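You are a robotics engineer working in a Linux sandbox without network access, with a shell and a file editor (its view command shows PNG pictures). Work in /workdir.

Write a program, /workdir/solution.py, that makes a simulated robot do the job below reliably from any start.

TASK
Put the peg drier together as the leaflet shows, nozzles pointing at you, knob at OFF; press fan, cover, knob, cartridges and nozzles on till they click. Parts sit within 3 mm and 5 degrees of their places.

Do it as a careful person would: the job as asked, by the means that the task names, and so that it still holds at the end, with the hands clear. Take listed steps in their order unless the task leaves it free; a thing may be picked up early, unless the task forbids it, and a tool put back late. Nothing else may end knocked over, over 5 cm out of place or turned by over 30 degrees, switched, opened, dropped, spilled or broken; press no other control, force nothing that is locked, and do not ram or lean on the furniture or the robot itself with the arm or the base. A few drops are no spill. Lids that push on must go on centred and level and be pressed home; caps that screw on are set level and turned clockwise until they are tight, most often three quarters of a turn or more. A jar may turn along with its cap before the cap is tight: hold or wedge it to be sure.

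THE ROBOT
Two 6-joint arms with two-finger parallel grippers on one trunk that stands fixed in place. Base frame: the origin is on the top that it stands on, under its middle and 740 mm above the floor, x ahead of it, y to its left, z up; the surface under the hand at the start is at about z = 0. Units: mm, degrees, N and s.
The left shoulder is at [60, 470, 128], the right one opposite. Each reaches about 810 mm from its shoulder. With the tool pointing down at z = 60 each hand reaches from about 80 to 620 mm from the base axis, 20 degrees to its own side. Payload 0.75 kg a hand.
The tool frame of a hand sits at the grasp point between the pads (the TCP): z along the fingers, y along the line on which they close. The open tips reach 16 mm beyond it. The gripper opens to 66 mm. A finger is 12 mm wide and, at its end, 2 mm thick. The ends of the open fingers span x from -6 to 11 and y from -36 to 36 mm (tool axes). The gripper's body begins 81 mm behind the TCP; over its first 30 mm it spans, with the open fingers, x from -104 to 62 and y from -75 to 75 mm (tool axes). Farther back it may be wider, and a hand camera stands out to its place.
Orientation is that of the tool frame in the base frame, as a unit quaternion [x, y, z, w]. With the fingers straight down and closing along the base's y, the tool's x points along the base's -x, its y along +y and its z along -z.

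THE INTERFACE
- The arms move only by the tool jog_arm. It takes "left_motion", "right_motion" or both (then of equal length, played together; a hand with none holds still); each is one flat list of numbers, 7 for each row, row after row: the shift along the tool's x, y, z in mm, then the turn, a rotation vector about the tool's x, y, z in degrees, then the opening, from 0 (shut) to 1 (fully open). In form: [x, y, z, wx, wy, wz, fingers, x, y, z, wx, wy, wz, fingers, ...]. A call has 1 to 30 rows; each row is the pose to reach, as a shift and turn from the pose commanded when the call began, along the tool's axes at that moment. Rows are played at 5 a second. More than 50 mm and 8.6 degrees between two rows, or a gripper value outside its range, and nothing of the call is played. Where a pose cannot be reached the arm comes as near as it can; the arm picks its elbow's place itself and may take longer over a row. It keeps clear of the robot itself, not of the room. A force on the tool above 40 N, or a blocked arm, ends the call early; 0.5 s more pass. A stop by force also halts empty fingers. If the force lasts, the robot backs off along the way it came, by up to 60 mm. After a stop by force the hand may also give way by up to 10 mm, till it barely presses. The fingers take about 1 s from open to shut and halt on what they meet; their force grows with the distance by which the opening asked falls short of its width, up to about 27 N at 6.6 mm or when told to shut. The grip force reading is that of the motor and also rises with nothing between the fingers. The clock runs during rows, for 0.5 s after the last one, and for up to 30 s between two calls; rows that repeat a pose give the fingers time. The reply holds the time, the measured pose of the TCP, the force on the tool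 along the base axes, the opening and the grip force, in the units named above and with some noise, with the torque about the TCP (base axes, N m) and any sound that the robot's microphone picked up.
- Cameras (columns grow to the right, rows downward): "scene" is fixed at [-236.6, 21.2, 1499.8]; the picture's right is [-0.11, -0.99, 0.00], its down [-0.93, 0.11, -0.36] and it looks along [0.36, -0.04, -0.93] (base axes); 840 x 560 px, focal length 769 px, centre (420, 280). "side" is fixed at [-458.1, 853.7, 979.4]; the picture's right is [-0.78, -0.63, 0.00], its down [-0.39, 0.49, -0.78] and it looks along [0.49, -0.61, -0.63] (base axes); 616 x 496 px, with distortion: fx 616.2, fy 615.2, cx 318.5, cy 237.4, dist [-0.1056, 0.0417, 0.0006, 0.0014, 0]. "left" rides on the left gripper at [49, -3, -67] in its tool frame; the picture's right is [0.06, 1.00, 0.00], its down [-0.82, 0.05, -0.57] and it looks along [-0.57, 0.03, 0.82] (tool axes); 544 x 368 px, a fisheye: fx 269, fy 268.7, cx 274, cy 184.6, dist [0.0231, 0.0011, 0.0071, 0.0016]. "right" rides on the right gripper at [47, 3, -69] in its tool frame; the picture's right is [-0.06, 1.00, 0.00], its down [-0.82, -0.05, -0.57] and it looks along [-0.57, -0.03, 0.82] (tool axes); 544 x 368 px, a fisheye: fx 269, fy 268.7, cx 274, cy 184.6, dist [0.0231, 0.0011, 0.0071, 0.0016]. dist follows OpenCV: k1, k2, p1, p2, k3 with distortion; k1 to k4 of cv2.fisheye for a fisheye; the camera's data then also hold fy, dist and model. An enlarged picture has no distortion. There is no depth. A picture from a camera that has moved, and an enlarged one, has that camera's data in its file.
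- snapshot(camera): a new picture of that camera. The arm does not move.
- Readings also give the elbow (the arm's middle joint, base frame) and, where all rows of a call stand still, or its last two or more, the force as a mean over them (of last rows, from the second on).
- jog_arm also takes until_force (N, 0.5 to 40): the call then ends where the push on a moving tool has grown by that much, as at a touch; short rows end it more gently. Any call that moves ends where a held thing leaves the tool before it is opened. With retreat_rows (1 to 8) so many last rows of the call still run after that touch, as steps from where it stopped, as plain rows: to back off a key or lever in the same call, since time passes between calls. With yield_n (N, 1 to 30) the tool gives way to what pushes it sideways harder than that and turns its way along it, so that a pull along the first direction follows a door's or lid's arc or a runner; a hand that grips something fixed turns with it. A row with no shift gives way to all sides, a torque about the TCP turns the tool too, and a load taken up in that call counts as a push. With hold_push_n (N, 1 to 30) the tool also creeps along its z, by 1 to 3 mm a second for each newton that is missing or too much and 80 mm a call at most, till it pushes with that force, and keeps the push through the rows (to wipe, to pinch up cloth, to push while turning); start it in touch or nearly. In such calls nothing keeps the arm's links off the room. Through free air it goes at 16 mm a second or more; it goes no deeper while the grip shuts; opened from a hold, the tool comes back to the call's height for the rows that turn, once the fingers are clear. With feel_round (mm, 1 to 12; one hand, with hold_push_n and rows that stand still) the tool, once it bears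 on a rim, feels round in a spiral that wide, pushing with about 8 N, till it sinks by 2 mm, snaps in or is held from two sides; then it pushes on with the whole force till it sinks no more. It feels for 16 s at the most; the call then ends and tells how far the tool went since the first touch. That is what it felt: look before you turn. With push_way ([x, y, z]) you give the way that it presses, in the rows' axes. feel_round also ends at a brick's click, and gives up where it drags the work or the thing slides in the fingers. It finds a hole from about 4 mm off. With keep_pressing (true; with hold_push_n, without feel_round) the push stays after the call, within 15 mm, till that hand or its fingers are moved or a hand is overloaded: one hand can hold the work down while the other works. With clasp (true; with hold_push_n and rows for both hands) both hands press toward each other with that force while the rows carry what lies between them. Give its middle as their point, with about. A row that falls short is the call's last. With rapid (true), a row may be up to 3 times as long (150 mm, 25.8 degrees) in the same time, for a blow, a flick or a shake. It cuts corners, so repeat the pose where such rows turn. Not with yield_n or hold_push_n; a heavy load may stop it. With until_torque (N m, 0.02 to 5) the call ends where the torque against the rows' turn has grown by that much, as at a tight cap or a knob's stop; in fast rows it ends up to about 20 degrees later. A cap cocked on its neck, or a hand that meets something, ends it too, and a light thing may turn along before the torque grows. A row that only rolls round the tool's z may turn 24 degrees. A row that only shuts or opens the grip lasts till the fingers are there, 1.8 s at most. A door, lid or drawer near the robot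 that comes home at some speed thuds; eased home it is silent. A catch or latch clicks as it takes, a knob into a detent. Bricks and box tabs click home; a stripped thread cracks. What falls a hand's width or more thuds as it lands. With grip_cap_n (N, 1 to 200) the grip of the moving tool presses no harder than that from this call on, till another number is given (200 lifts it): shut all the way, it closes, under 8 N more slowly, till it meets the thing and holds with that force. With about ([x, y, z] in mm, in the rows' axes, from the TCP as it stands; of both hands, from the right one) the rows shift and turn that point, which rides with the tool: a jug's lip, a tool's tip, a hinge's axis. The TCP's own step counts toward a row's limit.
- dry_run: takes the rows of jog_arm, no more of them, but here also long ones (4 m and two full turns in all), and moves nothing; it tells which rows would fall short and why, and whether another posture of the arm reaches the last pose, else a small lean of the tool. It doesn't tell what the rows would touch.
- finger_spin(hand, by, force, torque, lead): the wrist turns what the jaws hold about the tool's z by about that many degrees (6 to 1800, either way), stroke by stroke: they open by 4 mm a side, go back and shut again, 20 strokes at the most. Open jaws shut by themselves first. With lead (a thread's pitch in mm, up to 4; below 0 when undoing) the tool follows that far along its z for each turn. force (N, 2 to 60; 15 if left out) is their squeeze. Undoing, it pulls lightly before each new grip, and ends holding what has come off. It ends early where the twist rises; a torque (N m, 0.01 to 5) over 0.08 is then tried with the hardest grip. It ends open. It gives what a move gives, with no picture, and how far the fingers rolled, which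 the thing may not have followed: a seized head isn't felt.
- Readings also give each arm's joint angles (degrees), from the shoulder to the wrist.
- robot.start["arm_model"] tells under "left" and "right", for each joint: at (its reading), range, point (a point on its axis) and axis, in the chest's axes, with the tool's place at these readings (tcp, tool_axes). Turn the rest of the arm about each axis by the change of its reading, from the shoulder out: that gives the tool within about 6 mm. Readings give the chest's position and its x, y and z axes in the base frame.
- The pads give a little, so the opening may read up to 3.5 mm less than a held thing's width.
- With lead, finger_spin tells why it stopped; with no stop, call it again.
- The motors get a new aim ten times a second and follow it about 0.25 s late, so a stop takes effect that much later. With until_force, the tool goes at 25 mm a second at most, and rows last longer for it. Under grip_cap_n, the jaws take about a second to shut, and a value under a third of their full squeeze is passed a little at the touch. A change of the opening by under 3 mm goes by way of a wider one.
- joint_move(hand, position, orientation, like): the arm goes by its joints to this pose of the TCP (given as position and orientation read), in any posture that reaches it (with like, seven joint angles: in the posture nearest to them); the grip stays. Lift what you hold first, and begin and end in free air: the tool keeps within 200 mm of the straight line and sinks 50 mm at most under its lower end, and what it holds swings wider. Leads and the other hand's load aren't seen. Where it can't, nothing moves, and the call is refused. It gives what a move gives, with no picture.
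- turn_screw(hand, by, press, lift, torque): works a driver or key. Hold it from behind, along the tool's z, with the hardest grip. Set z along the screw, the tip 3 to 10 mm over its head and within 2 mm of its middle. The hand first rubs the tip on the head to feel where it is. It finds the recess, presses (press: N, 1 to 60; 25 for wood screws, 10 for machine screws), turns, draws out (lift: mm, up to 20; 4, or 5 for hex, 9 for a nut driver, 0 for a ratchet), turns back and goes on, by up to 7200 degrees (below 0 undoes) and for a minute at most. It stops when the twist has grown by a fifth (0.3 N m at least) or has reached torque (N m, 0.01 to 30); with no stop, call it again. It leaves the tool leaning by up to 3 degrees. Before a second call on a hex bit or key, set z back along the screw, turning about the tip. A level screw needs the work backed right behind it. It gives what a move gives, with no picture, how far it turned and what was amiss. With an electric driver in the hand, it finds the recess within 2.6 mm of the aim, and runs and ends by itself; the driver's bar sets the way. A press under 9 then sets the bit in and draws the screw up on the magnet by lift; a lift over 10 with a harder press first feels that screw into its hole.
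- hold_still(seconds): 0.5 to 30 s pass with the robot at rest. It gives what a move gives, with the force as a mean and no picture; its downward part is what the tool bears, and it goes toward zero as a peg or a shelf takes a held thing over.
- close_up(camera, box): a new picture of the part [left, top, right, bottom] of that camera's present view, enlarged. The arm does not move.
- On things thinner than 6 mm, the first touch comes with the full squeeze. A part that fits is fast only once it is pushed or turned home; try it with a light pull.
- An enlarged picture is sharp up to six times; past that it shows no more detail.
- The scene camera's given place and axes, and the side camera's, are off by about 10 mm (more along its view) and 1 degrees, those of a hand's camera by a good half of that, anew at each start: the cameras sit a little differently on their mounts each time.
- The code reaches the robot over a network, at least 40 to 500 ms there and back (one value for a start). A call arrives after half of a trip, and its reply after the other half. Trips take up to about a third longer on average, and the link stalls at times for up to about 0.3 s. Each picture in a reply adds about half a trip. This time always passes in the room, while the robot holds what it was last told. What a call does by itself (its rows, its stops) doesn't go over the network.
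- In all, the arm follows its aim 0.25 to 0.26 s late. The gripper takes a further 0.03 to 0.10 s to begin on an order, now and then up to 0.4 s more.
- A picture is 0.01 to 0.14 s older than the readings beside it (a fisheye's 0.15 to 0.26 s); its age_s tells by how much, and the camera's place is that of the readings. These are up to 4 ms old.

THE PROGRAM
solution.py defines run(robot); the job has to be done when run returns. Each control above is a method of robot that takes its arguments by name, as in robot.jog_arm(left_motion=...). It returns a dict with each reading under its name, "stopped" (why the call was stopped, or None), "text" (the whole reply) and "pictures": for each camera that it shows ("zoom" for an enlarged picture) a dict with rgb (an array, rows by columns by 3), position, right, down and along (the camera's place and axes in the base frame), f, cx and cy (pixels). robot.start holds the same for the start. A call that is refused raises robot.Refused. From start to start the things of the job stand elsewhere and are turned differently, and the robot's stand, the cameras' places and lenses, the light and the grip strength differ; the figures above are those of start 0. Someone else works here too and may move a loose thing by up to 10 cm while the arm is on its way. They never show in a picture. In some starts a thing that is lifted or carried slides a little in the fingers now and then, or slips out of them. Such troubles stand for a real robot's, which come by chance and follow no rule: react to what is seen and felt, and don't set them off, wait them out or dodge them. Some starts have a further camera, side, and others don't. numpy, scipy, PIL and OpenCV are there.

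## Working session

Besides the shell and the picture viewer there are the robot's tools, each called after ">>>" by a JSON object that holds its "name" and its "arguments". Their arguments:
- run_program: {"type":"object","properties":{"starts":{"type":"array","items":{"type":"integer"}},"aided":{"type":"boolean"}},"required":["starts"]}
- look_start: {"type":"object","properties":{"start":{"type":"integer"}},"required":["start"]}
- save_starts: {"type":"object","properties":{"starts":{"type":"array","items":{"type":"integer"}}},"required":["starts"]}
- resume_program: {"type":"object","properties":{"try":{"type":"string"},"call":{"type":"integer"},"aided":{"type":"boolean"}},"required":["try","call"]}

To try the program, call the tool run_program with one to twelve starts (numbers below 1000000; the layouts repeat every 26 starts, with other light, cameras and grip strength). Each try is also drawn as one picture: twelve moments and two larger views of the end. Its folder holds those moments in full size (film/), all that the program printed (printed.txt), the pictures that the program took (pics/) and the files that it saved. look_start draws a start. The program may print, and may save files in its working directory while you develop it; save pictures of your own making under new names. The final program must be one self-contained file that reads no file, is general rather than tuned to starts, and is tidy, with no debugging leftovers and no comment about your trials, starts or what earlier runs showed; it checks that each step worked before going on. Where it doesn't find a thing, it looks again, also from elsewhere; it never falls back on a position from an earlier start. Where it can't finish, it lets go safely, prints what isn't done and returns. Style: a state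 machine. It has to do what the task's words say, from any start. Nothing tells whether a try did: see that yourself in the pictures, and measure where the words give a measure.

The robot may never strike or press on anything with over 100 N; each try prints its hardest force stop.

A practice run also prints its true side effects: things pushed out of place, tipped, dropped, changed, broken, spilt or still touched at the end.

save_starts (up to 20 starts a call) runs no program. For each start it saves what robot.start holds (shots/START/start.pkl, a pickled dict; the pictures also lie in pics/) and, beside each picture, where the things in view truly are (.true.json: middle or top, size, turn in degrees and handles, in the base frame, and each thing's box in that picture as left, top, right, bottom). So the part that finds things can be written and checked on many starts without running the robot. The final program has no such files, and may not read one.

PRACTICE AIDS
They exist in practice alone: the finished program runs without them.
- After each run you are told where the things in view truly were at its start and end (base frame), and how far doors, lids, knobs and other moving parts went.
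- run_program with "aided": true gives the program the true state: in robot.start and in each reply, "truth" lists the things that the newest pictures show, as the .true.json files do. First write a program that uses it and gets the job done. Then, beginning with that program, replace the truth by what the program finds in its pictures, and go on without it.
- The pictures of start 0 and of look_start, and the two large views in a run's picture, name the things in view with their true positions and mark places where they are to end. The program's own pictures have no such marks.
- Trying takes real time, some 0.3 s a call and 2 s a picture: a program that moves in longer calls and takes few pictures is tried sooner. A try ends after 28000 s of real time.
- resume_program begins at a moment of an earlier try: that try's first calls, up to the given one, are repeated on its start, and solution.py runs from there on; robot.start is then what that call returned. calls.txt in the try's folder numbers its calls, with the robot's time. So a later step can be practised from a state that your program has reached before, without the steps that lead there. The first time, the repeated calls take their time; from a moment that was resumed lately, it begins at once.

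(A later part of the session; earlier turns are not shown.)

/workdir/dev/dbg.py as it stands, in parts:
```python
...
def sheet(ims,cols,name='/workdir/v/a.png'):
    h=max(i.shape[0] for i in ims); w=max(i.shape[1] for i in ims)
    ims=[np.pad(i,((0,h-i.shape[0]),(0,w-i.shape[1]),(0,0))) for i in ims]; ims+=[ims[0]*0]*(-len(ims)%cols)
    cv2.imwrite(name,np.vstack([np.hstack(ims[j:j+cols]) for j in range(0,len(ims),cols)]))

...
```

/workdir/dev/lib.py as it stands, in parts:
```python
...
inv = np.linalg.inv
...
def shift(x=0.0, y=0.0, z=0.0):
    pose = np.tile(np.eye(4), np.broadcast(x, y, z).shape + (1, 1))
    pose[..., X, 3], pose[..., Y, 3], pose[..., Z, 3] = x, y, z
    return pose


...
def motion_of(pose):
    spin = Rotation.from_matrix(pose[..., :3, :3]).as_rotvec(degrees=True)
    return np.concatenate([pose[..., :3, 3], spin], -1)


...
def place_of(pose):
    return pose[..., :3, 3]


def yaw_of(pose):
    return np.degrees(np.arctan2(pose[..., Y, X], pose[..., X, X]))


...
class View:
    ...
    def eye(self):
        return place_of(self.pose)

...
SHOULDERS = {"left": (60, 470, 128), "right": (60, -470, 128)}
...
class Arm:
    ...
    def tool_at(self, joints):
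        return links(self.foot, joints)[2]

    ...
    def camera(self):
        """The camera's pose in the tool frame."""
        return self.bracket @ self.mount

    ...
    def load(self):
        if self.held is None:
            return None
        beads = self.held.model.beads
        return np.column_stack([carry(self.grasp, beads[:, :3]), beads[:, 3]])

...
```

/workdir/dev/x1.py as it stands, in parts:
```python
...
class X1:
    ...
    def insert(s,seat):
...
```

```bash
cd /workdir && cat src/e_plan.py src/f_calibration.py && cat dev/x4.py dev/harness.py dev/dbg.py dev/fake.py dev/sh.py build.py
```

```text
# ---------------------------------------------------------------- seats and grasps

HEADINGS = np.arange(0, 360, 15.0)


@dataclass
class Hold:
    """The ways to grip one kind of part: heights of the pads on its axis, leans of the hand, widths."""
    model: Model
    heights: tuple
    leans: tuple
    widths: dict
    period: float = 15.0
    best_lean: float = 0.0

    def __post_init__(self):
        height, lean = np.array(list(product(self.heights, self.leans))).T[..., None]
        self.grasps = shift(z=height) @ turn(Z, HEADINGS) @ turn(Y, 180 + lean) @ shift(z=-PAD)
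        self.width = np.array([self.widths.get(heading % 180, self.widths.get("any", np.nan)) for heading in HEADINGS])
        self.opening = np.minimum(np.nan_to_num(self.width) + 16, FULL_OPENING)
        self.back = max(60, self.model.height - min(self.heights) + 30)
        rank = np.repeat(np.arange(len(self.heights)), len(self.leans))[:, None]
        self.cost = ((lean - self.best_lean) / 30) ** 2 + rank + np.where(np.isnan(self.width), np.inf, 0)
        for column, opening in enumerate(self.opening):
            beads = np.vstack([hand_beads(opening), [48, 0, -68, 30]])
            way_in = self.grasps[:, column, None] @ shift(z=np.array([0, -15, -30, -50]))
            gaps = clearance(carry(way_in, beads[:, :3]), beads[:, 3], self.model.solids, 10).min(1)
            self.cost[gaps < 2.5, column] = np.inf


LOW_LEANS = (-35, -25, -12, 0, 12, 25, 35)
ALL_LEANS = (-60, -48) + LOW_LEANS + (48,)
HOLDS = {hold.model: hold for hold in (
    Hold(FAN, (23,), LOW_LEANS, {"any": 14}),
    Hold(FILTER, (18,), LOW_LEANS, {"any": 51}),
    Hold(COVER, (16,), LOW_LEANS, {"any": 59}),
    Hold(CARTRIDGE, (28,), ALL_LEANS, {90: 18, 0: 30}, period=180),
    Hold(KNOB, (10,), LOW_LEANS, {"any": 32}, period=360),
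    Hold(TRAY, (10,), LOW_LEANS, {90: 58}, period=180),
    Hold(TUBE, (120, 85), ALL_LEANS, {"any": 30}, best_lean=-10),
    Hold(NOZZLE, (25,), ALL_LEANS, {"any": 34}, period=360, best_lean=-10),
)}


@dataclass(eq=False)
class Seat:
    """A part's place on the base; `entry` is how far above it the part first meets something."""
    model: Model
    place: tuple
    entry: float
    clicks: bool
    thing: Thing = None


def drier_seats():
    """The seats in the leaflet's order, grouped into steps within which the order is free."""
    return [[Seat(FAN, (*WELL, -22), 22, True)],
            [Seat(FILTER, (*WELL, -7), 17, False)],
            [Seat(COVER, (*WELL, 0), 19, True)],
            [Seat(CARTRIDGE, (*bay, 0), 14, True) for bay in BAYS],
            [Seat(KNOB, (*PIN, 0), 10, True)],
            [Seat(TRAY, (x, 0, 0), 7, False) for x in (-120, 120)],
            [Seat(TUBE, (*socket, -20), 27, False) for socket in SOCKETS],
            [Seat(NOZZLE, (*socket, 125), 18, True) for socket in SOCKETS]]


def strain(joints):
    """A cost for postures near a joint's limit or at full stretch."""
    return np.where(slack(joints) > 0, 4 / (slack(joints).clip(0) + 2) + (joints[..., 2] < 35), np.inf)


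def grasp_costs(arm, hold, pose, solids, lift):
    """For each grasp of a part at this pose, how awkward it is to reach, leave and lift from there."""
    tools = pose @ hold.grasps
    stations = [tools, tools @ shift(z=-25), tools @ shift(z=-hold.back), shift(z=lift) @ tools]
    joints = arm.solve(np.stack(stations, 2))
    costs = hold.cost + strain(joints).max(2)
    costs[np.ptp(joints, axis=2).max(-1) > 60] = np.inf
    for opening in np.unique(hold.opening):
        open_to = np.isfinite(costs) & (hold.opening == opening)
        if open_to.any():
            gaps = arm.gaps(joints[open_to], solids, opening, limit=16).min(1)
            costs[open_to] += np.where(gaps > 1, 16 / gaps.clip(1) - 1, np.inf)
    return costs


def over_turns(costs, hold):
    """The least cost of each grasp over the turns that leave a part looking the same, and that turn."""
    turns = np.arange(0, 360, hold.period)
    options = np.array([np.roll(costs, -round(angle / 15), axis=1) for angle in turns])
    return options.min(0), turns[options.argmin(0)]


def viewpoints(arm, target, distance, solids, room=25):
    """Clear postures from which the hand's camera sees the target, above the fingers, at that distance."""
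    lean, heading, spin = np.array([(0, 0, spin) for spin in range(0, 360, 30)]
                                   + list(product((16, 32, 45), range(0, 360, 45), range(0, 360, 30)))).T
    sights = shift(*target) @ turn(Z, heading) @ turn(Y, 180 + lean) @ turn(Z, spin) @ shift(z=-distance)
    joints = arm.solve(sights @ inv(arm.camera @ turn(X, 12)))
    good = slack(joints) > 5
    if good.any():
        good[good] = arm.gaps(joints[good], solids, load=arm.load()) > room
    return joints[good], lean[good]


# ---------------------------------------------------------------- calibration against the base

def calibration_postures(arm, target, solids, count=7):
    """Postures that see the target and differ from one another as much as they can."""
    options = np.vstack([viewpoints(arm, target, distance, solids, 29)[0] for distance in (260, 320)])
    options = options[(slack(options) > 12) & (np.abs(options[:, 3]) < 70)]
    if len(options) < count:
        raise Setback(f"the {arm.side} arm cannot look at the base")
    chosen = [np.median(options, 0)]
    for _ in range(count):
        chosen += [options[norm((options[:, None] - np.array(chosen)) * [2, 2, 1, 1, 1.5, 0.5]).min(1).argmax()]]
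    return sorted(chosen[1:], key=lambda joints: joints[5])


def adjust(sightings, base):
    """Corrects the arms and the base's pose till the sightings agree; gives the misfit of each in mm.

    `sightings` holds for each arm a list of its joint readings, each with the base's pose as the camera saw it.
    """
    start = base.pose

    def misfits(values):
        base.pose, errors = start @ shift(*values[:2]) @ turn(Z, values[2]), []
        for (arm, seen), (offsets, mount, foot) in zip(sightings.items(), values[3:].reshape(-1, 3, 6)):
            arm.offsets, arm.mount, arm.foot = offsets, pose_of(mount), arm.nominal @ pose_of(foot)
            joints, poses = map(np.array, zip(*seen))
            errors += [motion_of(inv(base.pose) @ arm.tool_at(joints + offsets) @ arm.camera @ poses)]
        return np.vstack(errors) * [1, 1, 1, 3.5, 3.5, 3.5]

    spread = np.array([40, 40, 6] + [2, 2, 2, 2, 2, 2, 5, 5, 7, 0.6, 0.6, 0.6, 4, 4, 2, 0.3, 0.3, 0.01] * len(sightings))
    best = least_squares(lambda values: np.append(misfits(values) / 0.35, values / spread), np.zeros(len(spread)),
                         loss="soft_l1", x_scale=spread, max_nfev=25)
    return norm(misfits(best.x))
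ROOM=[block((-300,900),(-900,1500),(-50,170)),block((690,900),(-900,1500),(0,1200)),block((-300,900),(-900,-597),(0,1200)),
      Solid([(x,y,z) for x,z in ((495,0),(720,0),(720,285),(650,285)) for y in (-260,230)]),
      lathe((30,0),(30,620)),block((-200,60),(-105,105),(590,760))]
def run(robot):
    r=Logged(robot); arms=[Arm(r,h) for h in SHOULDERS]; th=from_truth(r.truth); base=[t for t in th if t.model is BASE][0]; k=[0]; truth0=r.truth
    def solids(arm): return ROOM+[x for a in arms if a is not arm for x in a.solids()]
    def save(v,name,items=[]): k[0]+=1; shot(v,items,f'{k[0]:03d}_{name}')
    for a in arms: a.take_aim()
    for a in arms: a.travel(PARKED,solids(a))
    v=scene_view(r); v.screens=[x for a in arms for x in a.solids()]; save(v,'scene0')
    sightings={}
    for arm in arms:
        for i,q in enumerate(calibration_postures(arm,place_of(base.pose),solids(arm))):
            arm.travel(q,solids(arm)); v=arm.look(carry(base.pose,BASE.corners)); first=len(sightings.get(arm,()))<2
            g=search(v,BASE,base.pose@turn(Z,np.arange(-10,11,2.)),70 if first else 30)[0]
            P,a=fit([v],BASE,g,[20,20,20,5,5,5],10,tries=10); save(v,'cal',[(BASE,P)])
            if a>.7: sightings.setdefault(arm,[]).append((arm.joints-arm.offsets,inv(v.pose)@P)); e=adjust(sightings,base)
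            else: print('weak',k[0],round(a,2))
        arm.travel(PARKED,solids(arm))
    print('misfit',e)
    v=scene_view(r); v.screens=[x for a in arms for x in a.solids()]; save(v,'scene1',[(BASE,base.pose)])
    _pk.dump(dict(base=base.pose,truth0=truth0,truth=r.truth,sightings={a.side:s for a,s in sightings.items()},cal={a.side:(a.offsets,a.mount,a.foot,a.bracket) for a in arms}),open('cal.pkl','wb'))
    for arm,sg in zip(arms,(1,-1)):
        for p in ((180,250),(500,420)):
            p=np.array([p[0],p[1]*sg,0.]); qs,lean=viewpoints(arm,p,400,solids(arm))
            if len(qs):
                arm.travel(qs[(lean+norm(qs-arm.joints)*.1).argmin()],solids(arm)); save(arm.look(p+ring(230)),'sweep')
    arm=arms[1]
    if robot.start['pictures']['scene']['f']>600:
      for m,dist in ((NOZZLE,230),(CARTRIDGE,260)):
        ts=[t for t in th if t.model is m]
        if ts:
            t=min(ts,key=lambda t:norm(t.middle-[300,-300,0])); qs,lean=viewpoints(arm,t.middle,dist+50,solids(arm),5); C=unit(place_of(arm.tool_at(qs)@arm.camera)-t.middle); ch=[np.array([0,0,1.])]
            for i in range(4 if m is NOZZLE else 2):
                if len(qs): j=(norm(C[:,None]-np.array(ch)).min(1)-.0005*norm(qs-arm.joints)).argmax(); ch.append(C[j]); arm.travel(qs[j],solids(arm)); save(arm.look(t.middle+62*np.vstack([np.eye(3),-np.eye(3)])),m.name,[(m,t.pose)])
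# ===== development harness (not part of the final program)
import sys as _sys, pickle as _pk, time as _time, os as _os, traceback as _tb
_sys.path.insert(0,'/workdir/dev')
np.set_printoptions(linewidth=200,suppress=True,precision=1)
class Logged:
    def __init__(s,robot): s._r=robot; s.start=robot.start; s.Refused=robot.Refused; s.n=0; s.last=robot.start; s.truth=robot.start.get('truth'); s.f=open('texts.txt','w')
    def __getattr__(s,name):
        def call(**k):
            r=getattr(s._r,name)(**k); s.n+=1
            if 'left_position' in r: s.last=r
            if r.get('truth'): s.truth=r['truth']
            s.f.write(f"#{s.n} {name} {({a:(b if not a.endswith('_motion') else (len(b)//7,b[-7:])) for a,b in k.items()})}\n"+extra(r)+'\n'); s.f.flush()
            return r
        return call
def extra(r): return ' | '.join(l for l in r['text'].split('\n') if not l.startswith(('left_','right_','chest','left joints','right joints','truth')))
def pack(view): return dict(rgb=(view.rgb*100).astype('f2'),f=view.f,centre=view.centre,pose=view.pose,screens=[(s.corners,s.planes) for s in view.screens])
def shot(view,items,name):
    import dbg
    _os.makedirs('fits',exist_ok=True)
    cv2.imwrite(f'fits/{name}.jpg',dbg.draw(view,items,text=name))
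    _pk.dump(dict(pack(view),items=[(m.name,p) for m,p in items]),open(f'fits/{name}.pkl','wb'))
NAMES={'peg drier base':BASE,'air filter':FILTER,'drip tray':TRAY,'riser tube':TUBE,'fan wheel':FAN,'filter cover':COVER,'timer knob':KNOB,'scent cartridge':CARTRIDGE,'air nozzle':NOZZLE}
def from_truth(truth):
    out=[]
    for t in truth:
        m=NAMES.get(t['name'])
        if m is BASE: out.append(Thing(m,shift(*t['centre'][:2],DECK)@turn(Z,t['yaw'])))
        elif m and t['tilt']<10: out.append(Thing(m,shift(*t['centre'])@turn(Z,t['yaw'])@shift(*-m.middle)))
    return out
from lib import *
import pickle
np.set_printoptions(linewidth=200,suppress=True,precision=2)
def draw(view,items,k=1,crop=False,text=''):
    im=(view.rgb*150).clip(0,255).astype('u1')[...,::-1].copy(); allp=[]
    if k!=1: im=cv2.resize(im,None,fx=k,fy=k,interpolation=cv2.INTER_CUBIC)
    for model,pose in items:
        m=match_edges(view,model,pose,1.0)
        for r in m:
            p=(view.pixels(r[:3])+.5)*k-.5; good=abs(r[6])<np.hypot(.5,r[8]) and r[7]>.3; allp.append(p)
            cv2.circle(im,(int(p[0]*16),int(p[1]*16)),16,(0,255,0) if good else (0,0,255),-1,cv2.LINE_AA,4)
    if crop and allp:
        a=np.array(allp); c=(a.min(0)+a.max(0))/2; h=(a.max(0)-a.min(0)).max()*.6+5
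        im=cv2.warpAffine(im,np.array([[1,0,h-c[0]],[0,1,h-c[1]]])*crop/(2*h),(crop,crop),flags=cv2.INTER_LINEAR)
    if text: cv2.putText(im,text,(4,16),0,.5,(0,255,255),1,cv2.LINE_AA)
    return im
def sheet(ims,cols,name='/workdir/v/a.png'):
    h=max(i.shape[0] for i in ims); w=max(i.shape[1] for i in ims)
    ims=[np.pad(i,((0,h-i.shape[0]),(0,w-i.shape[1]),(0,0))) for i in ims]; ims+=[ims[0]*0]*(-len(ims)%cols)
    cv2.imwrite(name,np.vstack([np.hstack(ims[j:j+cols]) for j in range(0,len(ims),cols)]))

def unpack(f):
    d=pickle.load(open(f,'rb')) if isinstance(f,str) else f; v=View.__new__(View); v.rgb=d['rgb'].astype('f4')/100; v.f,v.centre,v.pose=d['f'],d['centre'],d['pose']
    v.size=np.array(v.rgb.shape[1::-1]); v.channels={}; v.screens=[Solid(*s) for s in d['screens']]; v.items=d.get('items'); return v
def image(v): return (v.rgb*150).clip(0,255).astype('u1')[...,::-1].copy()
"""a crude stand-in robot to shake out errors before a real try (kinematics only, blank pictures)"""
import sys,pickle,json,os,numpy as np
sys.path.insert(0,'/workdir'); import solution as S
from scipy.spatial.transform import Rotation
class R:
    class Refused(Exception): pass
    def __init__(s,n):
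        s.start=pickle.load(open(f'/workdir/shots/{n}/start.pkl','rb')); s.start['truth']=json.load(open(f'/workdir/shots/{n}/pics/000_scene.true.json'))['things']
        s.a={h:S.Arm(s,h) for h in S.SHOULDERS}; s.p={h:s.a[h].reading for h in s.a}; s.o={h:66 for h in s.a}; s.t=0
    def rep(s):
        r=dict(stopped=None,text='',time_s=s.t)
        for h in s.p: r.update({h+"_joint angles":[0],h+"_ft_torque":[0,0,0],h+"_gripper_force":0}); r.update({h+'_position':list(s.p[h][:3,3]),h+'_orientation':list(Rotation.from_matrix(s.p[h][:3,:3]).as_quat()),h+'_opening':s.o[h],h+'_ft_force':[0,0,0]})
        return r
    def jog_arm(s,**k):
        for h in s.p:
            if h+'_motion' in k:
                m=np.array(k[h+'_motion']).reshape(-1,7); P=S.pose_of(np.vstack([np.zeros(6),m[:,:6]])); d=S.motion_of(S.inv(P[:-1])@P[1:])
                assert len(m)<=30 and S.norm(d[:,:3]).max()<50 and S.norm(d[:,3:]).max()<8.6,d
                s.p[h]=s.p[h]@P[-1]; s.o[h]=max(20,m[-1,6]*66); s.t+=.5+.2*len(m)
        return s.rep()
    def joint_move(s,hand,position,orientation,like=None):
        s.p[hand]=S.shift(*position); s.p[hand][:3,:3]=Rotation.from_quat(orientation).as_matrix(); s.t+=.8; return s.rep()
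    def close_up(s,camera,box):
        if camera=='scene': s.t+=1; return dict(text='',pictures=dict(zoom=s.start['pictures']['scene']))
        C=s.p[camera]@s.a[camera].bracket
        return dict(text='',pictures=dict(zoom=dict(rgb=np.full((544,544,3),100,'u1'),f=400,cx=272,cy=272,position=C[:3,3],right=C[:3,0],down=C[:3,1],along=C[:3,2])))
if __name__=='__main__':
    os.makedirs('/tmp/fake',exist_ok=True); os.chdir('/tmp/fake')
    S.fit=lambda v,m,p,*a,**k:(p,1.0); S.search=lambda v,m,ps,r:[ps[len(ps)//2]]; S.shot=lambda *a:None
    r=R(int(sys.argv[1])); S.run(r); print('sim time',r.t)
import sys,glob,cv2,numpy as np
run=sys.argv[1]; ims=[]; S=int(sys.argv[2])
for k in sys.argv[3:]:
    for f in sorted(glob.glob(f'/workdir/runs/{run}/fits/{int(k):03d}_*.jpg' if k.isdigit() else f'/workdir/runs/{run}/fits/*{k}*.jpg')):
        i=cv2.imread(f); ims.append(cv2.resize(i,(S*i.shape[1]//i.shape[0],S),interpolation=cv2.INTER_AREA))
w=max(i.shape[1] for i in ims); ims=[np.pad(i,((0,0),(0,w-i.shape[1]),(0,0))) for i in ims]; c=min(len(ims),max(1,1640//w)); ims+=[ims[0]*0]*(-len(ims)%c)
cv2.imwrite('/workdir/v/a.png',np.vstack([np.hstack(ims[j:j+c]) for j in range(0,len(ims),c)])); print(len(ims))
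import sys,glob
src=''.join(open(f).read() for f in sorted(glob.glob('/workdir/src/*.py')))
open('/workdir/dev/lib.py','w').write(src)
if len(sys.argv)>1:
    if sys.argv[1]=='final': open('/workdir/solution.py','w').write(src)
    else: open('/workdir/solution.py','w').write(src+'\n\n'+open('/workdir/dev/harness.py').read()+'\n\n'+''.join(open(f'/workdir/dev/{a}.py').read() for a in sys.argv[1:] if a!='dev'))
```

```bash
cd /workdir && cat dev/x1.py && ls runs runs/016_start2 runs/016_start2/fits shots shots/0
```

```text
ROOM=[block((-300,900),(-900,1500),(-50,0)),block((700,900),(-900,1500),(0,1200)),block((-300,900),(-900,-605),(0,1200)),
      Solid([(x,y,z) for x,z in ((520,0),(720,0),(720,275),(670,275)) for y in (-250,200)]),block((350,510),(-490,-240),(0,8)),block((450,510),(-490,-240),(0,32)),
      lathe((28,0),(28,620)),lathe((55,0),(55,30)),block((-90,60),(-105,105),(590,760))]+[s.at(shift(60,y)) for y in (470,-470) for s in (lathe((105,0),(105,22)),lathe((72,0),(72,110)))]
class X1:
    def __init__(s,robot):
        s.r=robot; s.arms={h:Arm(robot,h) for h in SHOULDERS}; th=from_truth(robot.truth)
        s.base=[t for t in th if t.model is BASE][0]; s.loose=[t for t in th if t.model is not BASE]; s.placed=[]; s.k=0
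    def solids(s,arm,without=None):
        return ROOM+[x for t in s.loose+s.placed+[s.base] if t is not without for x in t.solids()]+[x for a in s.arms.values() if a is not arm for x in a.solids()]
    def shot(s,v,items,name): s.k+=1; shot(v,items,f'{s.k:03d}_{name}')
    def adjust(s,sights):
        start=s.base.pose; arms=list(s.arms.values())
        def misfits(x):
            base=start@pose_of([*x[:3],0,0,x[3]]); out=[]
            for arm,own in zip(arms,x[4:].reshape(2,12)):
                mine=[e for e in sights if e[0] is arm]
                if mine:
                    cams=links(arm.side,np.array([e[1] for e in mine])+own[:6])[2]@arm.bracket@pose_of(own[6:])
                    out.append(motion_of(inv(base)@cams@np.array([e[2] for e in mine])))
            return np.vstack(out)
        prior=np.r_[30,30,1,5,[2,2,2,2,2,2,5,5,7,.6,.6,.6]*2]
        x=least_squares(lambda x:np.r_[(misfits(x)/[.35,.35,.35,.1,.1,.1]).ravel(),x/prior],np.zeros(28),loss='soft_l1',x_scale=prior).x
        for arm,own in zip(arms,x[4:].reshape(2,12)): arm.offsets,arm.mount=own[:6],pose_of(own[6:])
        s.base.pose=level(start@pose_of([*x[:3],0,0,x[3]]),DECK); return misfits(x),x
    def calibrate(s):
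        sights=[]
        for arm in s.arms.values(): arm.travel(PARKED,s.solids(arm))
        for arm in s.arms.values():
            opts=np.vstack([viewpoints(arm,place_of(s.base.pose),d,s.solids(arm),29)[0] for d in (260,320)]); opts=opts[(slack(opts)>12)&(np.abs(opts[:,3])<70)]
            W=np.array([2,2,1,1,1.5,.5]); chosen=[np.median(opts,0)]
            for i in range(7): chosen.append(opts[norm((opts[:,None]-np.array(chosen))*W).min(1).argmax()])
            for q in sorted(chosen[1:],key=lambda q:q[5]):
                arm.travel(q,s.solids(arm)); v=arm.look(carry(s.base.pose,BASE.corners)); first=sum(e[0] is arm for e in sights)<2
                v.screens+=[x for t in s.loose for x in t.solids()]
                g=search(v,BASE,s.base.pose@turn(Z,np.arange(-8,9,2.)),60 if first else 30)[0]
                P,a=fit([v],BASE,g,[20,20,20,5,5,5],10); s.shot(v,[(BASE,P)],'cal')
                if a>.4: sights.append((arm,arm.joints-arm.offsets,inv(v.pose)@P)); e,x=s.adjust(sights)
                print(arm.side,arm.joints,round(a,2),e[-1])
            arm.travel(PARKED,s.solids(arm))
        np.set_printoptions(precision=2); print('rms',e.std(0),'\n',x[4:16],'\n',x[16:],place_of(s.base.pose),yaw_of(s.base.pose),x[2]); np.set_printoptions(precision=1)
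    def settle(s,arm,goal,tol=.5,n=4,tag=''):
        log=[]
        for i in range(n):
            arm.line(goal,10); e=place_of(arm.tool)-place_of(goal); log.append(e)
            if norm(e[:2])<tol and abs(e[2])<2: break
        if tag: print('  settle',tag,*log)
    def pick(s,seat):
        hold=HOLDS[seat.model]; goal=s.base.pose@shift(*seat.place); best=(np.inf,)
        for arm in s.arms.values():
            cp,turns=over_turns(grasp_costs(arm,hold,shift(z=14*(seat.model is FAN))@goal,[x for x in s.solids(arm)],seat.entry+30),hold)
            for t in s.loose:
                if t.model is seat.model:
                    c=grasp_costs(arm,hold,t.pose,s.solids(arm,t),40)+cp; i=np.unravel_index(c.argmin(),c.shape)
                    if c[i]<best[0]: best=(c[i],arm,t,i,turns[i])
        if np.isinf(best[0]): print('no plan',seat.model.name); return
        c,arm,t,i,ang=best; G=hold.grasps[i]; print('==',seat.model.name,arm.side,round(c,1),i,ang,place_of(t.pose),'call',s.r.n)
        for a in s.arms.values():
            if a is not arm and np.abs(a.joints-PARKED).max()>5: a.travel(PARKED,s.solids(a))
        arm.grip=hold.opening[i[1]]/66
        arm.travel(solve(arm.side,t.pose@G@shift(z=-hold.back)),s.solids(arm))
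        v=arm.look(t.middle+(t.model.radius*.8+10)*np.vstack([np.eye(3),-np.eye(3)]))
        g=search(v,t.model,[t.pose],10)[0]; P,a=fit([v],t.model,g,[8,8,1,.3,.3,8 if hold.period>15 else .1],3); s.shot(v,[(t.model,P)],'pre'); print('  seen',place_of(P)-place_of(t.pose),round(a,2)); t.pose=P
        arm.line(P@G@shift(z=-20)); s.settle(arm,P@G,1.0,3,'pick')
        arm.set_grip(0); arm.held,arm.grasp=t,inv(arm.tool)@t.pose; s.loose.remove(t); print('  width',arm.opening,place_of(arm.grasp))
        arm.line(shift(z=45)@arm.tool,12); return arm,ang
    def aim(s,arm,seat,ang,tube=None):
        t=arm.held; goal=lambda:s.base.pose@shift(*seat.place)@turn(Z,ang)
        arm.travel(solve(arm.side,shift(z=seat.entry+28)@goal()@inv(arm.grasp)),s.solids(arm))
        for h in (28,8):
            if h<28: s.settle(arm,shift(z=seat.entry+h)@goal()@inv(arm.grasp),.7,2)
            t.pose=arm.tool@arm.grasp; v=arm.look(carry(t.pose,t.model.corners)*1.15-.15*t.middle)
            P,a=fit([v],t.model,arm.tool@arm.grasp,[3,2,3,2,6,3],4,arm.tool@shift(z=PAD)); s.shot(v,[(t.model,P)],'held')
            print('  held',motion_of(inv(arm.tool@arm.grasp)@P),round(a,2),place_of(inv(arm.tool)@P)); arm.grasp=inv(arm.tool)@P; t.pose=P
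            v=arm.look(carry(arm.tool@arm.camera,[(-80,-80,100),(80,80,100)])); v.screens+=t.solids()+[x for p in s.placed for x in p.solids()]
            P,a=fit([v],BASE,s.base.pose,[4,4,1.5,.3,.3,1],5); s.shot(v,[(BASE,P)],'base'); print('  base',motion_of(inv(s.base.pose)@P),round(a,2)); s.base.pose=level(P,P[2,3])
            if tube:
                Q=s.base.pose@shift(*seat.place[:2],-20); v.screens=arm.fingers()+t.solids()
                P,a=fit([v],TUBE,Q,[.5,.5,1,1,1,.1],3,Q); s.shot(v,[(TUBE,P)],'tube'); print('  tube',motion_of(inv(Q)@P),round(a,2))
        return goal()
    def state(s,arm,goal,r,tag):
        m=motion_of(inv(goal)@arm.tool@arm.grasp); print('  ',tag,'part',m,'F',np.array(r[arm.side+'_ft_force']),'open',arm.opening,'|',extra(r))
    def check(s,arm,t,goal):
        v=arm.look(carry(goal,t.model.corners)*1.3-.3*carry(goal,[t.model.middle])[0]); P,a=fit([v],t.model,goal,[2,2,8,2,2,5],5); s.shot(v,[(t.model,P)],'after'); print('  after',motion_of(inv(goal)@P),round(a,2),'world z',P[2,3].round(1))
        print('  truth',[(e['centre'],e['yaw'],e['tilt']) for e in s.r.truth if NAMES.get(e['name']) is t.model and norm(np.array(e['centre'])[:2]-place_of(goal)[:2])<30]); t.pose=P
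    def insert(s,seat):
        got=s.pick(seat)
        if not got: return
        arm,ang=got; t=arm.held; goal=s.aim(arm,seat,ang,seat.model is NOZZLE); T=lambda h:shift(z=h)@goal@inv(arm.grasp)
        s.settle(arm,T(seat.entry+3),.4,5,'entry'); print('  call',s.r.n)
        for h in np.arange(seat.entry-2,-21,-5):
            try: arm.line(T(h),2.5)
            except Setback as e: print(e); break
            finally: arm.bias=arm.bias if h==seat.entry-2 else bias
            bias=arm.bias.copy(); s.state(arm,goal,s.r.last,f'cmd {h}')
        arm.follow([arm.joints]); s.state(arm,goal,s.r.last,'relaxed')
        hold=HOLDS[t.model]; arm.set_grip(arm.opening+14); arm.held=None; arm.line(arm.tool@shift(z=-hold.back),12); s.check(arm,t,goal); s.placed.append(t)
def run(robot):
    x=X1(Logged(robot)); x.calibrate()
    for step in drier_seats():
        for seat in step[2:] or step:
            x.insert(seat); _pk.dump(dict(n=x.r.n,base=x.base.pose,cal={h:(a.offsets,a.mount,a.bracket,a.aim) for h,a in x.arms.items()}),open(f'state{x.r.n}.pkl','wb'))
runs:
003_start2
004_start4
005_start2
006_start12
006_start15
006_start2
006_start8
007_start2
008_start2
009_start14
009_start21
010_start21
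011_start21
012_start2
013_start2
014_start3
014_start6
016_start10
016_start11
016_start14
016_start16
016_start17
016_start18
016_start2
016_start23
016_start24
016_start25
016_start35
016_start5

runs/016_start2:
cal.pkl
calls.txt
film
film.png
fits
pics
printed.txt
solution.py
texts.txt

runs/016_start2/fits:
001_scene0.jpg
001_scene0.pkl
002_cal.jpg
002_cal.pkl
003_cal.jpg
003_cal.pkl
004_cal.jpg
004_cal.pkl
005_cal.jpg
005_cal.pkl
006_cal.jpg
006_cal.pkl
007_cal.jpg
007_cal.pkl
008_cal.jpg
008_cal.pkl
009_cal.jpg
009_cal.pkl
010_cal.jpg
010_cal.pkl
011_cal.jpg
011_cal.pkl
012_cal.jpg
012_cal.pkl
013_cal.jpg
013_cal.pkl
014_cal.jpg
014_cal.pkl
015_cal.jpg
015_cal.pkl
016_scene1.jpg
016_scene1.pkl
017_sweep.jpg
017_sweep.pkl
018_sweep.jpg
018_sweep.pkl
019_sweep.jpg
019_sweep.pkl
020_sweep.jpg
020_sweep.pkl
021_nozzle.jpg
021_nozzle.pkl
022_nozzle.jpg
022_nozzle.pkl
023_nozzle.jpg
023_nozzle.pkl
024_nozzle.jpg
024_nozzle.pkl
025_cartridge.jpg
025_cartridge.pkl
026_cartridge.jpg
026_cartridge.pkl

shots:
0
1
10
11
12
13
14
15
16
17
18
19
2
20
21
22
23
24
25
26
28
29
3
30
31
32
33
34
35
36
37
38
39
4
40
41
42
43
44
45
5
6
7
8
9

shots/0:
pics
start.pkl
```

```bash
cd /workdir && export OMP_NUM_THREADS=1 && python - <<'E'
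import cv2,numpy as np,glob
ims=[]
for n in (2,5,35,10,11,14):
    i=cv2.imread(f'runs/016_start{n}/fits/016_scene1.jpg'); print(n,i.shape); ims.append(cv2.resize(i,(800,800*i.shape[0]//i.shape[1]),interpolation=cv2.INTER_AREA))
import sys; sys.path.insert(0,'dev'); import dbg
dbg.sheet(ims,2)
E
python - <<'E'
import json
d=json.load(open('/workdir/shots/2/pics/000_scene.true.json'))
for t in d['things']: print(t)
E
```

```text
2 (1336, 1939, 3)
5 (1317, 1911, 3)
35 (1277, 1853, 3)
10 (1335, 1937, 3)
11 (1336, 1939, 3)
14 (1335, 1937, 3)
{'name': 'peg drier base', 'centre': [402.0, -58.0, 38.0], 'size': [320.0, 190.0, 76.0], 'yaw': -97.0, 'tilt': 0, 'foot_top_z': [0.0, 76.0], 'box': [344, 164, 530, 293]}
{'name': 'air filter', 'centre': [546.0, 307.0, 13.0], 'size': [51.0, 51.0, 26.0], 'yaw': -60.0, 'tilt': 0, 'foot_top_z': [0.0, 26.0], 'box': [245, 143, 273, 172]}
{'name': 'drip tray', 'centre': [525.0, 204.0, 8.0], 'size': [58.0, 170.0, 16.0], 'yaw': -98.0, 'tilt': 0, 'foot_top_z': [0.0, 16.0], 'box': [284, 130, 334, 212]}
{'name': 'drip tray', 'centre': [298.0, 223.0, 8.0], 'size': [58.0, 170.0, 16.0], 'yaw': -162.0, 'tilt': 0, 'foot_top_z': [0.0, 16.0], 'box': [238, 251, 334, 303]}
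{'name': 'riser tube', 'centre': [582.0, -441.0, 82.0], 'size': [42.0, 42.0, 163.0], 'yaw': -25.0, 'tilt': 0, 'foot_top_z': [0.0, 163.0], 'box': [623, 112, 663, 161]}
{'name': 'riser tube', 'centre': [583.0, -346.0, 82.0], 'size': [42.0, 42.0, 163.0], 'yaw': 75.0, 'tilt': 0, 'foot_top_z': [0.0, 163.0], 'box': [575, 109, 612, 166]}
{'name': 'riser tube', 'centre': [433.0, -575.0, 82.0], 'size': [42.0, 42.0, 163.0], 'yaw': 99.0, 'tilt': 0, 'foot_top_z': [0.0, 163.0], 'box': [695, 210, 719, 239]}
{'name': 'riser tube', 'centre': [282.0, -376.0, 18.0], 'size': [42.0, 42.0, 163.0], 'yaw': -14.0, 'tilt': 93, 'foot_top_z': [-11.0, 47.0], 'box': [562, 280, 652, 318]}
{'name': 'fan wheel', 'centre': [334.0, 372.0, 16.0], 'size': [42.0, 42.0, 32.0], 'yaw': 119.0, 'tilt': 0, 'foot_top_z': [0.0, 32.0], 'box': [200, 244, 223, 267]}
{'name': 'filter cover', 'centre': [145.0, 22.0, 13.0], 'size': [59.0, 59.0, 25.0], 'yaw': -32.0, 'tilt': 0, 'foot_top_z': [0.0, 25.0], 'box': [371, 344, 404, 379]}
{'name': 'timer knob', 'centre': [244.0, -264.0, 10.0], 'size': [32.0, 32.0, 20.0], 'yaw': 165.0, 'tilt': 0, 'foot_top_z': [0.0, 20.0], 'box': [536, 307, 555, 327]}
{'name': 'scent cartridge', 'centre': [310.0, -457.0, 9.0], 'size': [18.0, 30.0, 40.0], 'yaw': -175.0, 'tilt': 90, 'foot_top_z': [0.0, 18.0], 'box': [636, 277, 658, 300]}
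{'name': 'scent cartridge', 'centre': [195.0, -214.0, 20.0], 'size': [18.0, 30.0, 40.0], 'yaw': -59.0, 'tilt': 0, 'foot_top_z': [0.0, 40.0], 'box': [510, 328, 530, 352]}
{'name': 'air nozzle', 'centre': [370.0, -277.0, 51.0], 'size': [34.0, 54.0, 85.0], 'yaw': -78.0, 'tilt': 0, 'foot_top_z': [8.0, 93.0], 'box': [541, 233, 569, 258]}
{'name': 'air nozzle', 'centre': [370.0, -332.0, 51.0], 'size': [34.0, 54.0, 85.0], 'yaw': -105.0, 'tilt': 0, 'foot_top_z': [8.0, 93.0], 'box': [572, 235, 596, 259]}
{'name': 'air nozzle', 'centre': [403.0, -425.0, 51.0], 'size': [34.0, 54.0, 85.0], 'yaw': 12.0, 'tilt': 0, 'foot_top_z': [8.0, 93.0], 'box': [613, 219, 653, 251]}
```

View /workdir/v/a.png

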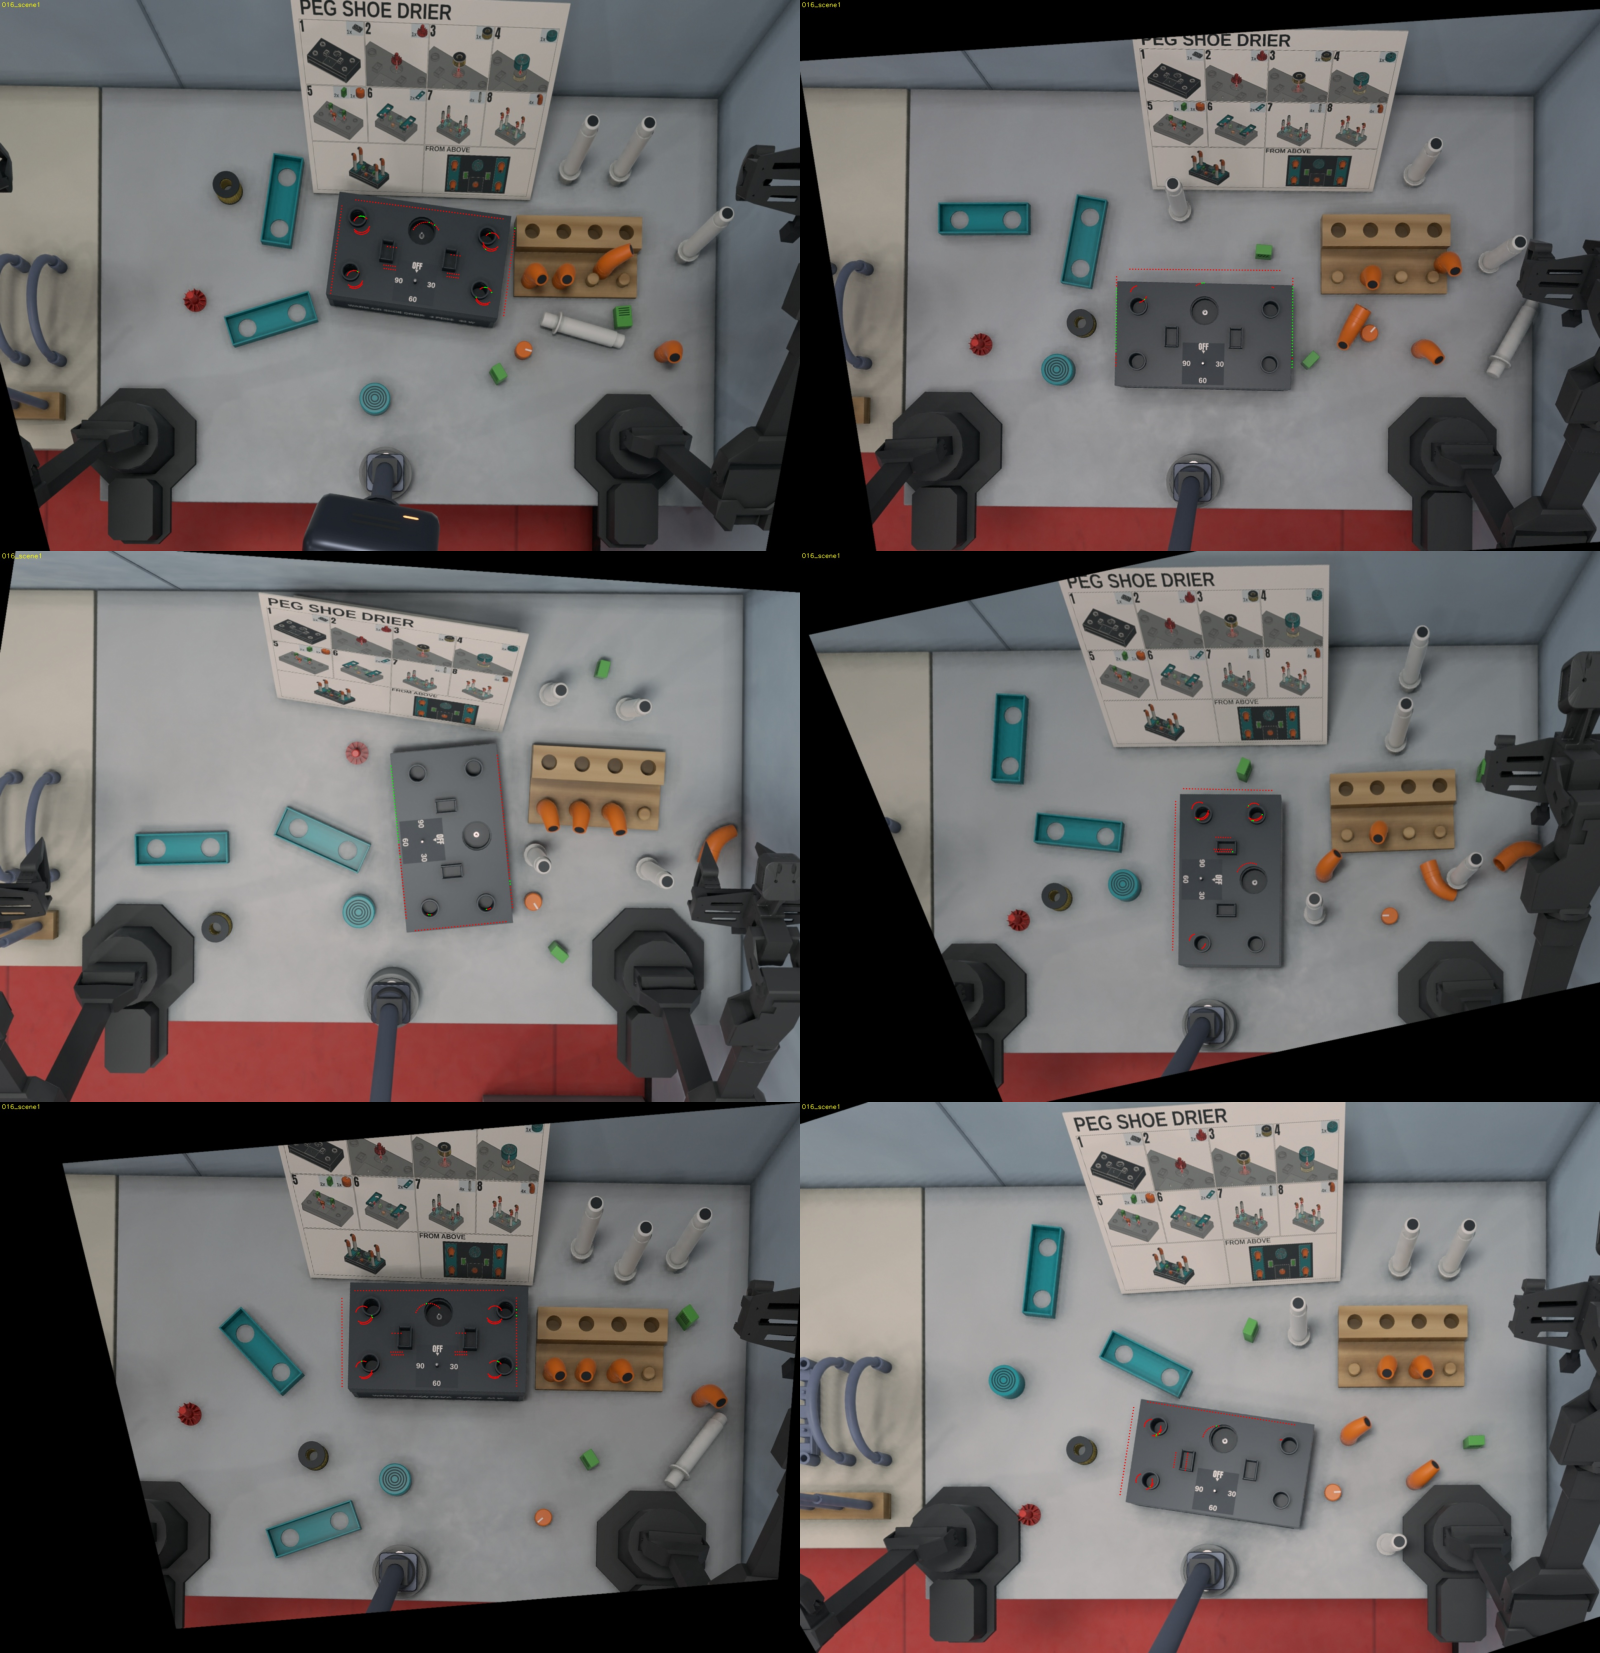

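```bash
cd /workdir && export OMP_NUM_THREADS=1 && cat > dev/t6.py <<'E'
import sys; sys.path.insert(0,'/workdir/dev')
from dbg import *
import lib
class A(Arm):
    def __init__(s,side,br): s.side=side; s.nominal=s.foot=shift(*SHOULDERS[side]); s.bracket=br; s.mount=np.eye(4); s.offsets=np.zeros(6)
for n in map(int,sys.argv[1:]):
    c=pickle.load(open(f'/workdir/runs/016_start{n}/cal.pkl','rb'))
    b0=[t for t in c['truth0'] if 'base' in t['name']][0]; b1=[t for t in c['truth'] if 'base' in t['name']]
    print(n,'truth',b0['centre'],b0['yaw'],[(b['centre'],b['yaw']) for b in b1],'found',place_of(c['base']),yaw_of(c['base']).round(1))
    for side,seen in c['sightings'].items():
        a=A(side,c['cal'][side][3]); a.offsets,a.mount,a.foot=c['cal'][side][:3]
        print(' ',side,'off',a.offsets,'mount',motion_of(a.mount),'foot',motion_of(inv(a.nominal)@a.foot))
        for q,P in seen:
            print('    ',q.round(0),motion_of(inv(c['base'])@a.tool_at(q+a.offsets)@a.camera@P))
E
python dev/t6.py 2 35 18
```

```text
2 truth [402.0, -58.0, 38.0] -97.0 [([402.0, -58.0, 38.0], -97.0)] found [399.32 -59.61  62.  ] -97.3
  left off [-0.74 -0.73  0.39  0.94 -1.21  0.16] mount [ 0.8   4.01  2.7  -0.24 -0.57 -0.32] foot [-0.02 -1.27 -0.88  0.26  0.22 -0.  ]
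     [ -62.   33.   33.    3.   86. -145.] [ 0.14  0.08  0.38  0.19 -0.03  0.04]
     [ -38.    4.   95.  -45.   46. -136.] [-0.31  0.54  0.02 -0.02 -0.    0.19]
     [ -80.   20.   70.   28.   67. -135.] [-0.21  0.15 -2.2   0.04  0.06  0.08]
     [-32.  31.  52. -48.  93. -57.] [ 0.16 -0.17 -1.38 -0.12  0.02 -0.03]
     [-67.  -3. 105.  36.  32. 136.] [-0.82  0.79  0.71  0.13  0.06 -0.05]
     [-73.  35.  36.  29.  87. 146.] [ 0.12 -1.06  0.37 -0.   -0.01 -0.02]
     [-56.  22.  68.   1.  59. 154.] [ 1.14 -1.48 -0.15 -0.26 -0.22 -0.29]
  right off [ 0.65 -0.26  0.42 -2.47  0.5   1.24] mount [-1.12  3.32  4.35 -0.04 -0.13  0.04] foot [ 0.01  1.28  1.11 -0.46 -0.15  0.  ]
     [  45.   20.   63.    4.   77. -151.] [-0.73  0.99  0.03  0.52  0.04  0.57]
     [  30.  -11.  107.   23.   49. -125.] [ 1.    0.01 -0.04 -0.    0.2  -0.61]
     [  82.    4.   96.  -51.   65. -119.] [ 0.27  0.15 -2.8  -0.03 -0.29  0.08]
     [ 71.  30.  43. -36. 102. -92.] [-0.12 -0.07 -0.02 -0.06  0.01 -0.44]
     [ 22.  -7. 108.  55.  53. 119.] [-0.38 -0.86  0.2  -0.19  0.26 -0.33]
     [ 19.  31.  51.  50.  93. 131.] [ 0.86 -0.14 -0.15  0.04 -0.18  0.04]
     [ 76.  -3. 100. -27.  56. 135.] [-0.21  0.04  0.63  0.04 -0.01  0.45]
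35 truth [296.0, -106.0, 38.0] -174.0 [([296.0, -106.0, 38.0], -174.0)] found [ 295.41 -106.12   62.  ] -174.3
  left off [ 0.08 -0.65 -0.08  0.17  0.74  3.29] mount [  3.79   5.81 -10.49   0.16  -0.08   0.09] foot [-0.13 -1.09  0.21  0.69  0.17  0.  ]
     [ -72.   -1.   98.   -0.   36. -138.] [ 1.58  2.36 -0.52  0.04 -0.34  0.11]
     [ -39.   39.   41.  -54.   88. -120.] [-0.13 -0.06  0.45  0.04 -0.13 -0.56]
     [ -50.    2.   98.  -50.   44. -113.] [-0.73 -0.19 -0.88 -0.18  0.4   0.11]
     [-87.   2.  99.  50.  43. 113.] [ 0.02  0.63  0.34 -0.04  0.03  0.  ]
     [-82.  27.  48.  31.  82. 114.] [-0.12 -0.02 -0.34  0.05  0.01  0.2 ]
     [-64.  -1.  97.   2.  36. 139.] [-0.14 -0.29  0.05  0.22  0.35 -0.07]
     [-42.  30.  54. -32.  76. 147.] [ 0.8  -0.23  0.48 -0.06 -0.03 -0.2 ]
  right off [-0.7  -0.46  0.13  1.18  1.06 -2.59] mount [-0.73 -3.83  5.16 -0.66  0.06 -0.13] foot [ 0.13  1.09  0.04 -0.28  0.29 -0.  ]
     [  70.   25.   43.  -21.  107. -153.] [ 0.34 -0.39  0.09 -0.07 -0.12  0.23]
     [  23.    9.   80.   25.   88. -140.] [-0.17  0.1  -0.12 -0.09 -0.08 -0.22]
     [  80.   -7.  106.  -36.   63. -123.] [-0.25  0.41 -0.11  0.06  0.07  0.06]
     [17. 14. 82. 50. 97. 95.] [-0.1  -0.12 -1.62  0.19 -0.04 -0.05]
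     [ 92.  -8. 100. -26.  76. 119.] [ 0.25  0.03  0.11 -0.03 -0.03  0.15]
     [ 21. -30. 128.  50.  57. 124.] [ 2.68 -2.08  1.03 -0.3   0.13 -0.04]
     [ 59.  25.  42.   3. 106. 149.] [-1.56  0.92  0.03  0.23  0.2  -0.06]
18 truth [390.0, 31.0, 38.0] 103.0 [([390.0, 31.0, 38.0], 103.0)] found [393.95  28.82  62.  ] 102.2
  left off [-1.64  0.37 -0.74  2.48 -3.    0.25] mount [ 0.33 -2.7  11.2   0.77 -0.33 -0.19] foot [-0.61  1.64  0.81  0.21  0.04 -0.  ]
     [ -52.  -20.  120.  -12.   27. -142.] [-0.05 -0.4  -0.04  0.03  0.01  0.12]
     [ -79.    1.   95.   29.   63. -140.] [-0.05 -1.44  2.26 -0.36 -0.11  0.01]
     [ -21.   43.   33.  -57.  109. -112.] [-0.78 -0.26  0.31  0.04 -0.01 -0.02]
     [-22.   0. 102. -59.  68. -91.] [ 0.38  0.91 -0.35 -0.08  0.01 -0.16]
     [-80.  29.  49.  25. 110. -44.] [ 0.5   0.08 -0.86  0.03  0.03  0.08]
     [-71.  33.  47.  30.  95. 133.] [-0.94  0.54 -0.43 -0.02 -0.02 -0.06]
     [-63. -20. 122.  30.  31. 143.] [0.22 0.12 0.45 0.13 0.22 0.01]
  right off [-1.49 -0.61  0.16  3.18 -0.26  1.75] mount [-5.59  3.61  5.62  0.51 -0.3   0.01] foot [ 0.6  -1.64 -0.35 -0.15  0.27 -0.  ]
     [  66.   -6.  109.  -37.   29. -138.] [ 1.14 -0.07  0.12 -0.35 -0.04  0.44]
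     [  75.   39.   39.  -40.   90. -117.] [ 0.55 -0.02  0.25  0.02  0.04 -0.25]
     [  44.    0.   95.    8.   49. -110.] [-0.13  0.6  -0.21  0.14 -0.27 -0.  ]
     [32.  9. 90. 51. 61. 95.] [ 0.31 -0.21  0.33 -0.05 -0.02 -0.07]
     [ 81.  15.  78. -33.  63. 134.] [-0.43 -0.24 -2.76  0.07  0.24 -0.03]
     [ 43.  37.  42.  24.  82. 145.] [-0.14 -0.1  -4.05  0.08  0.34  0.  ]
     [ 58.  -7. 108.   1.  26. 150.] [-0.91  0.4   0.91 -0.36 -0.12  0.13]
```

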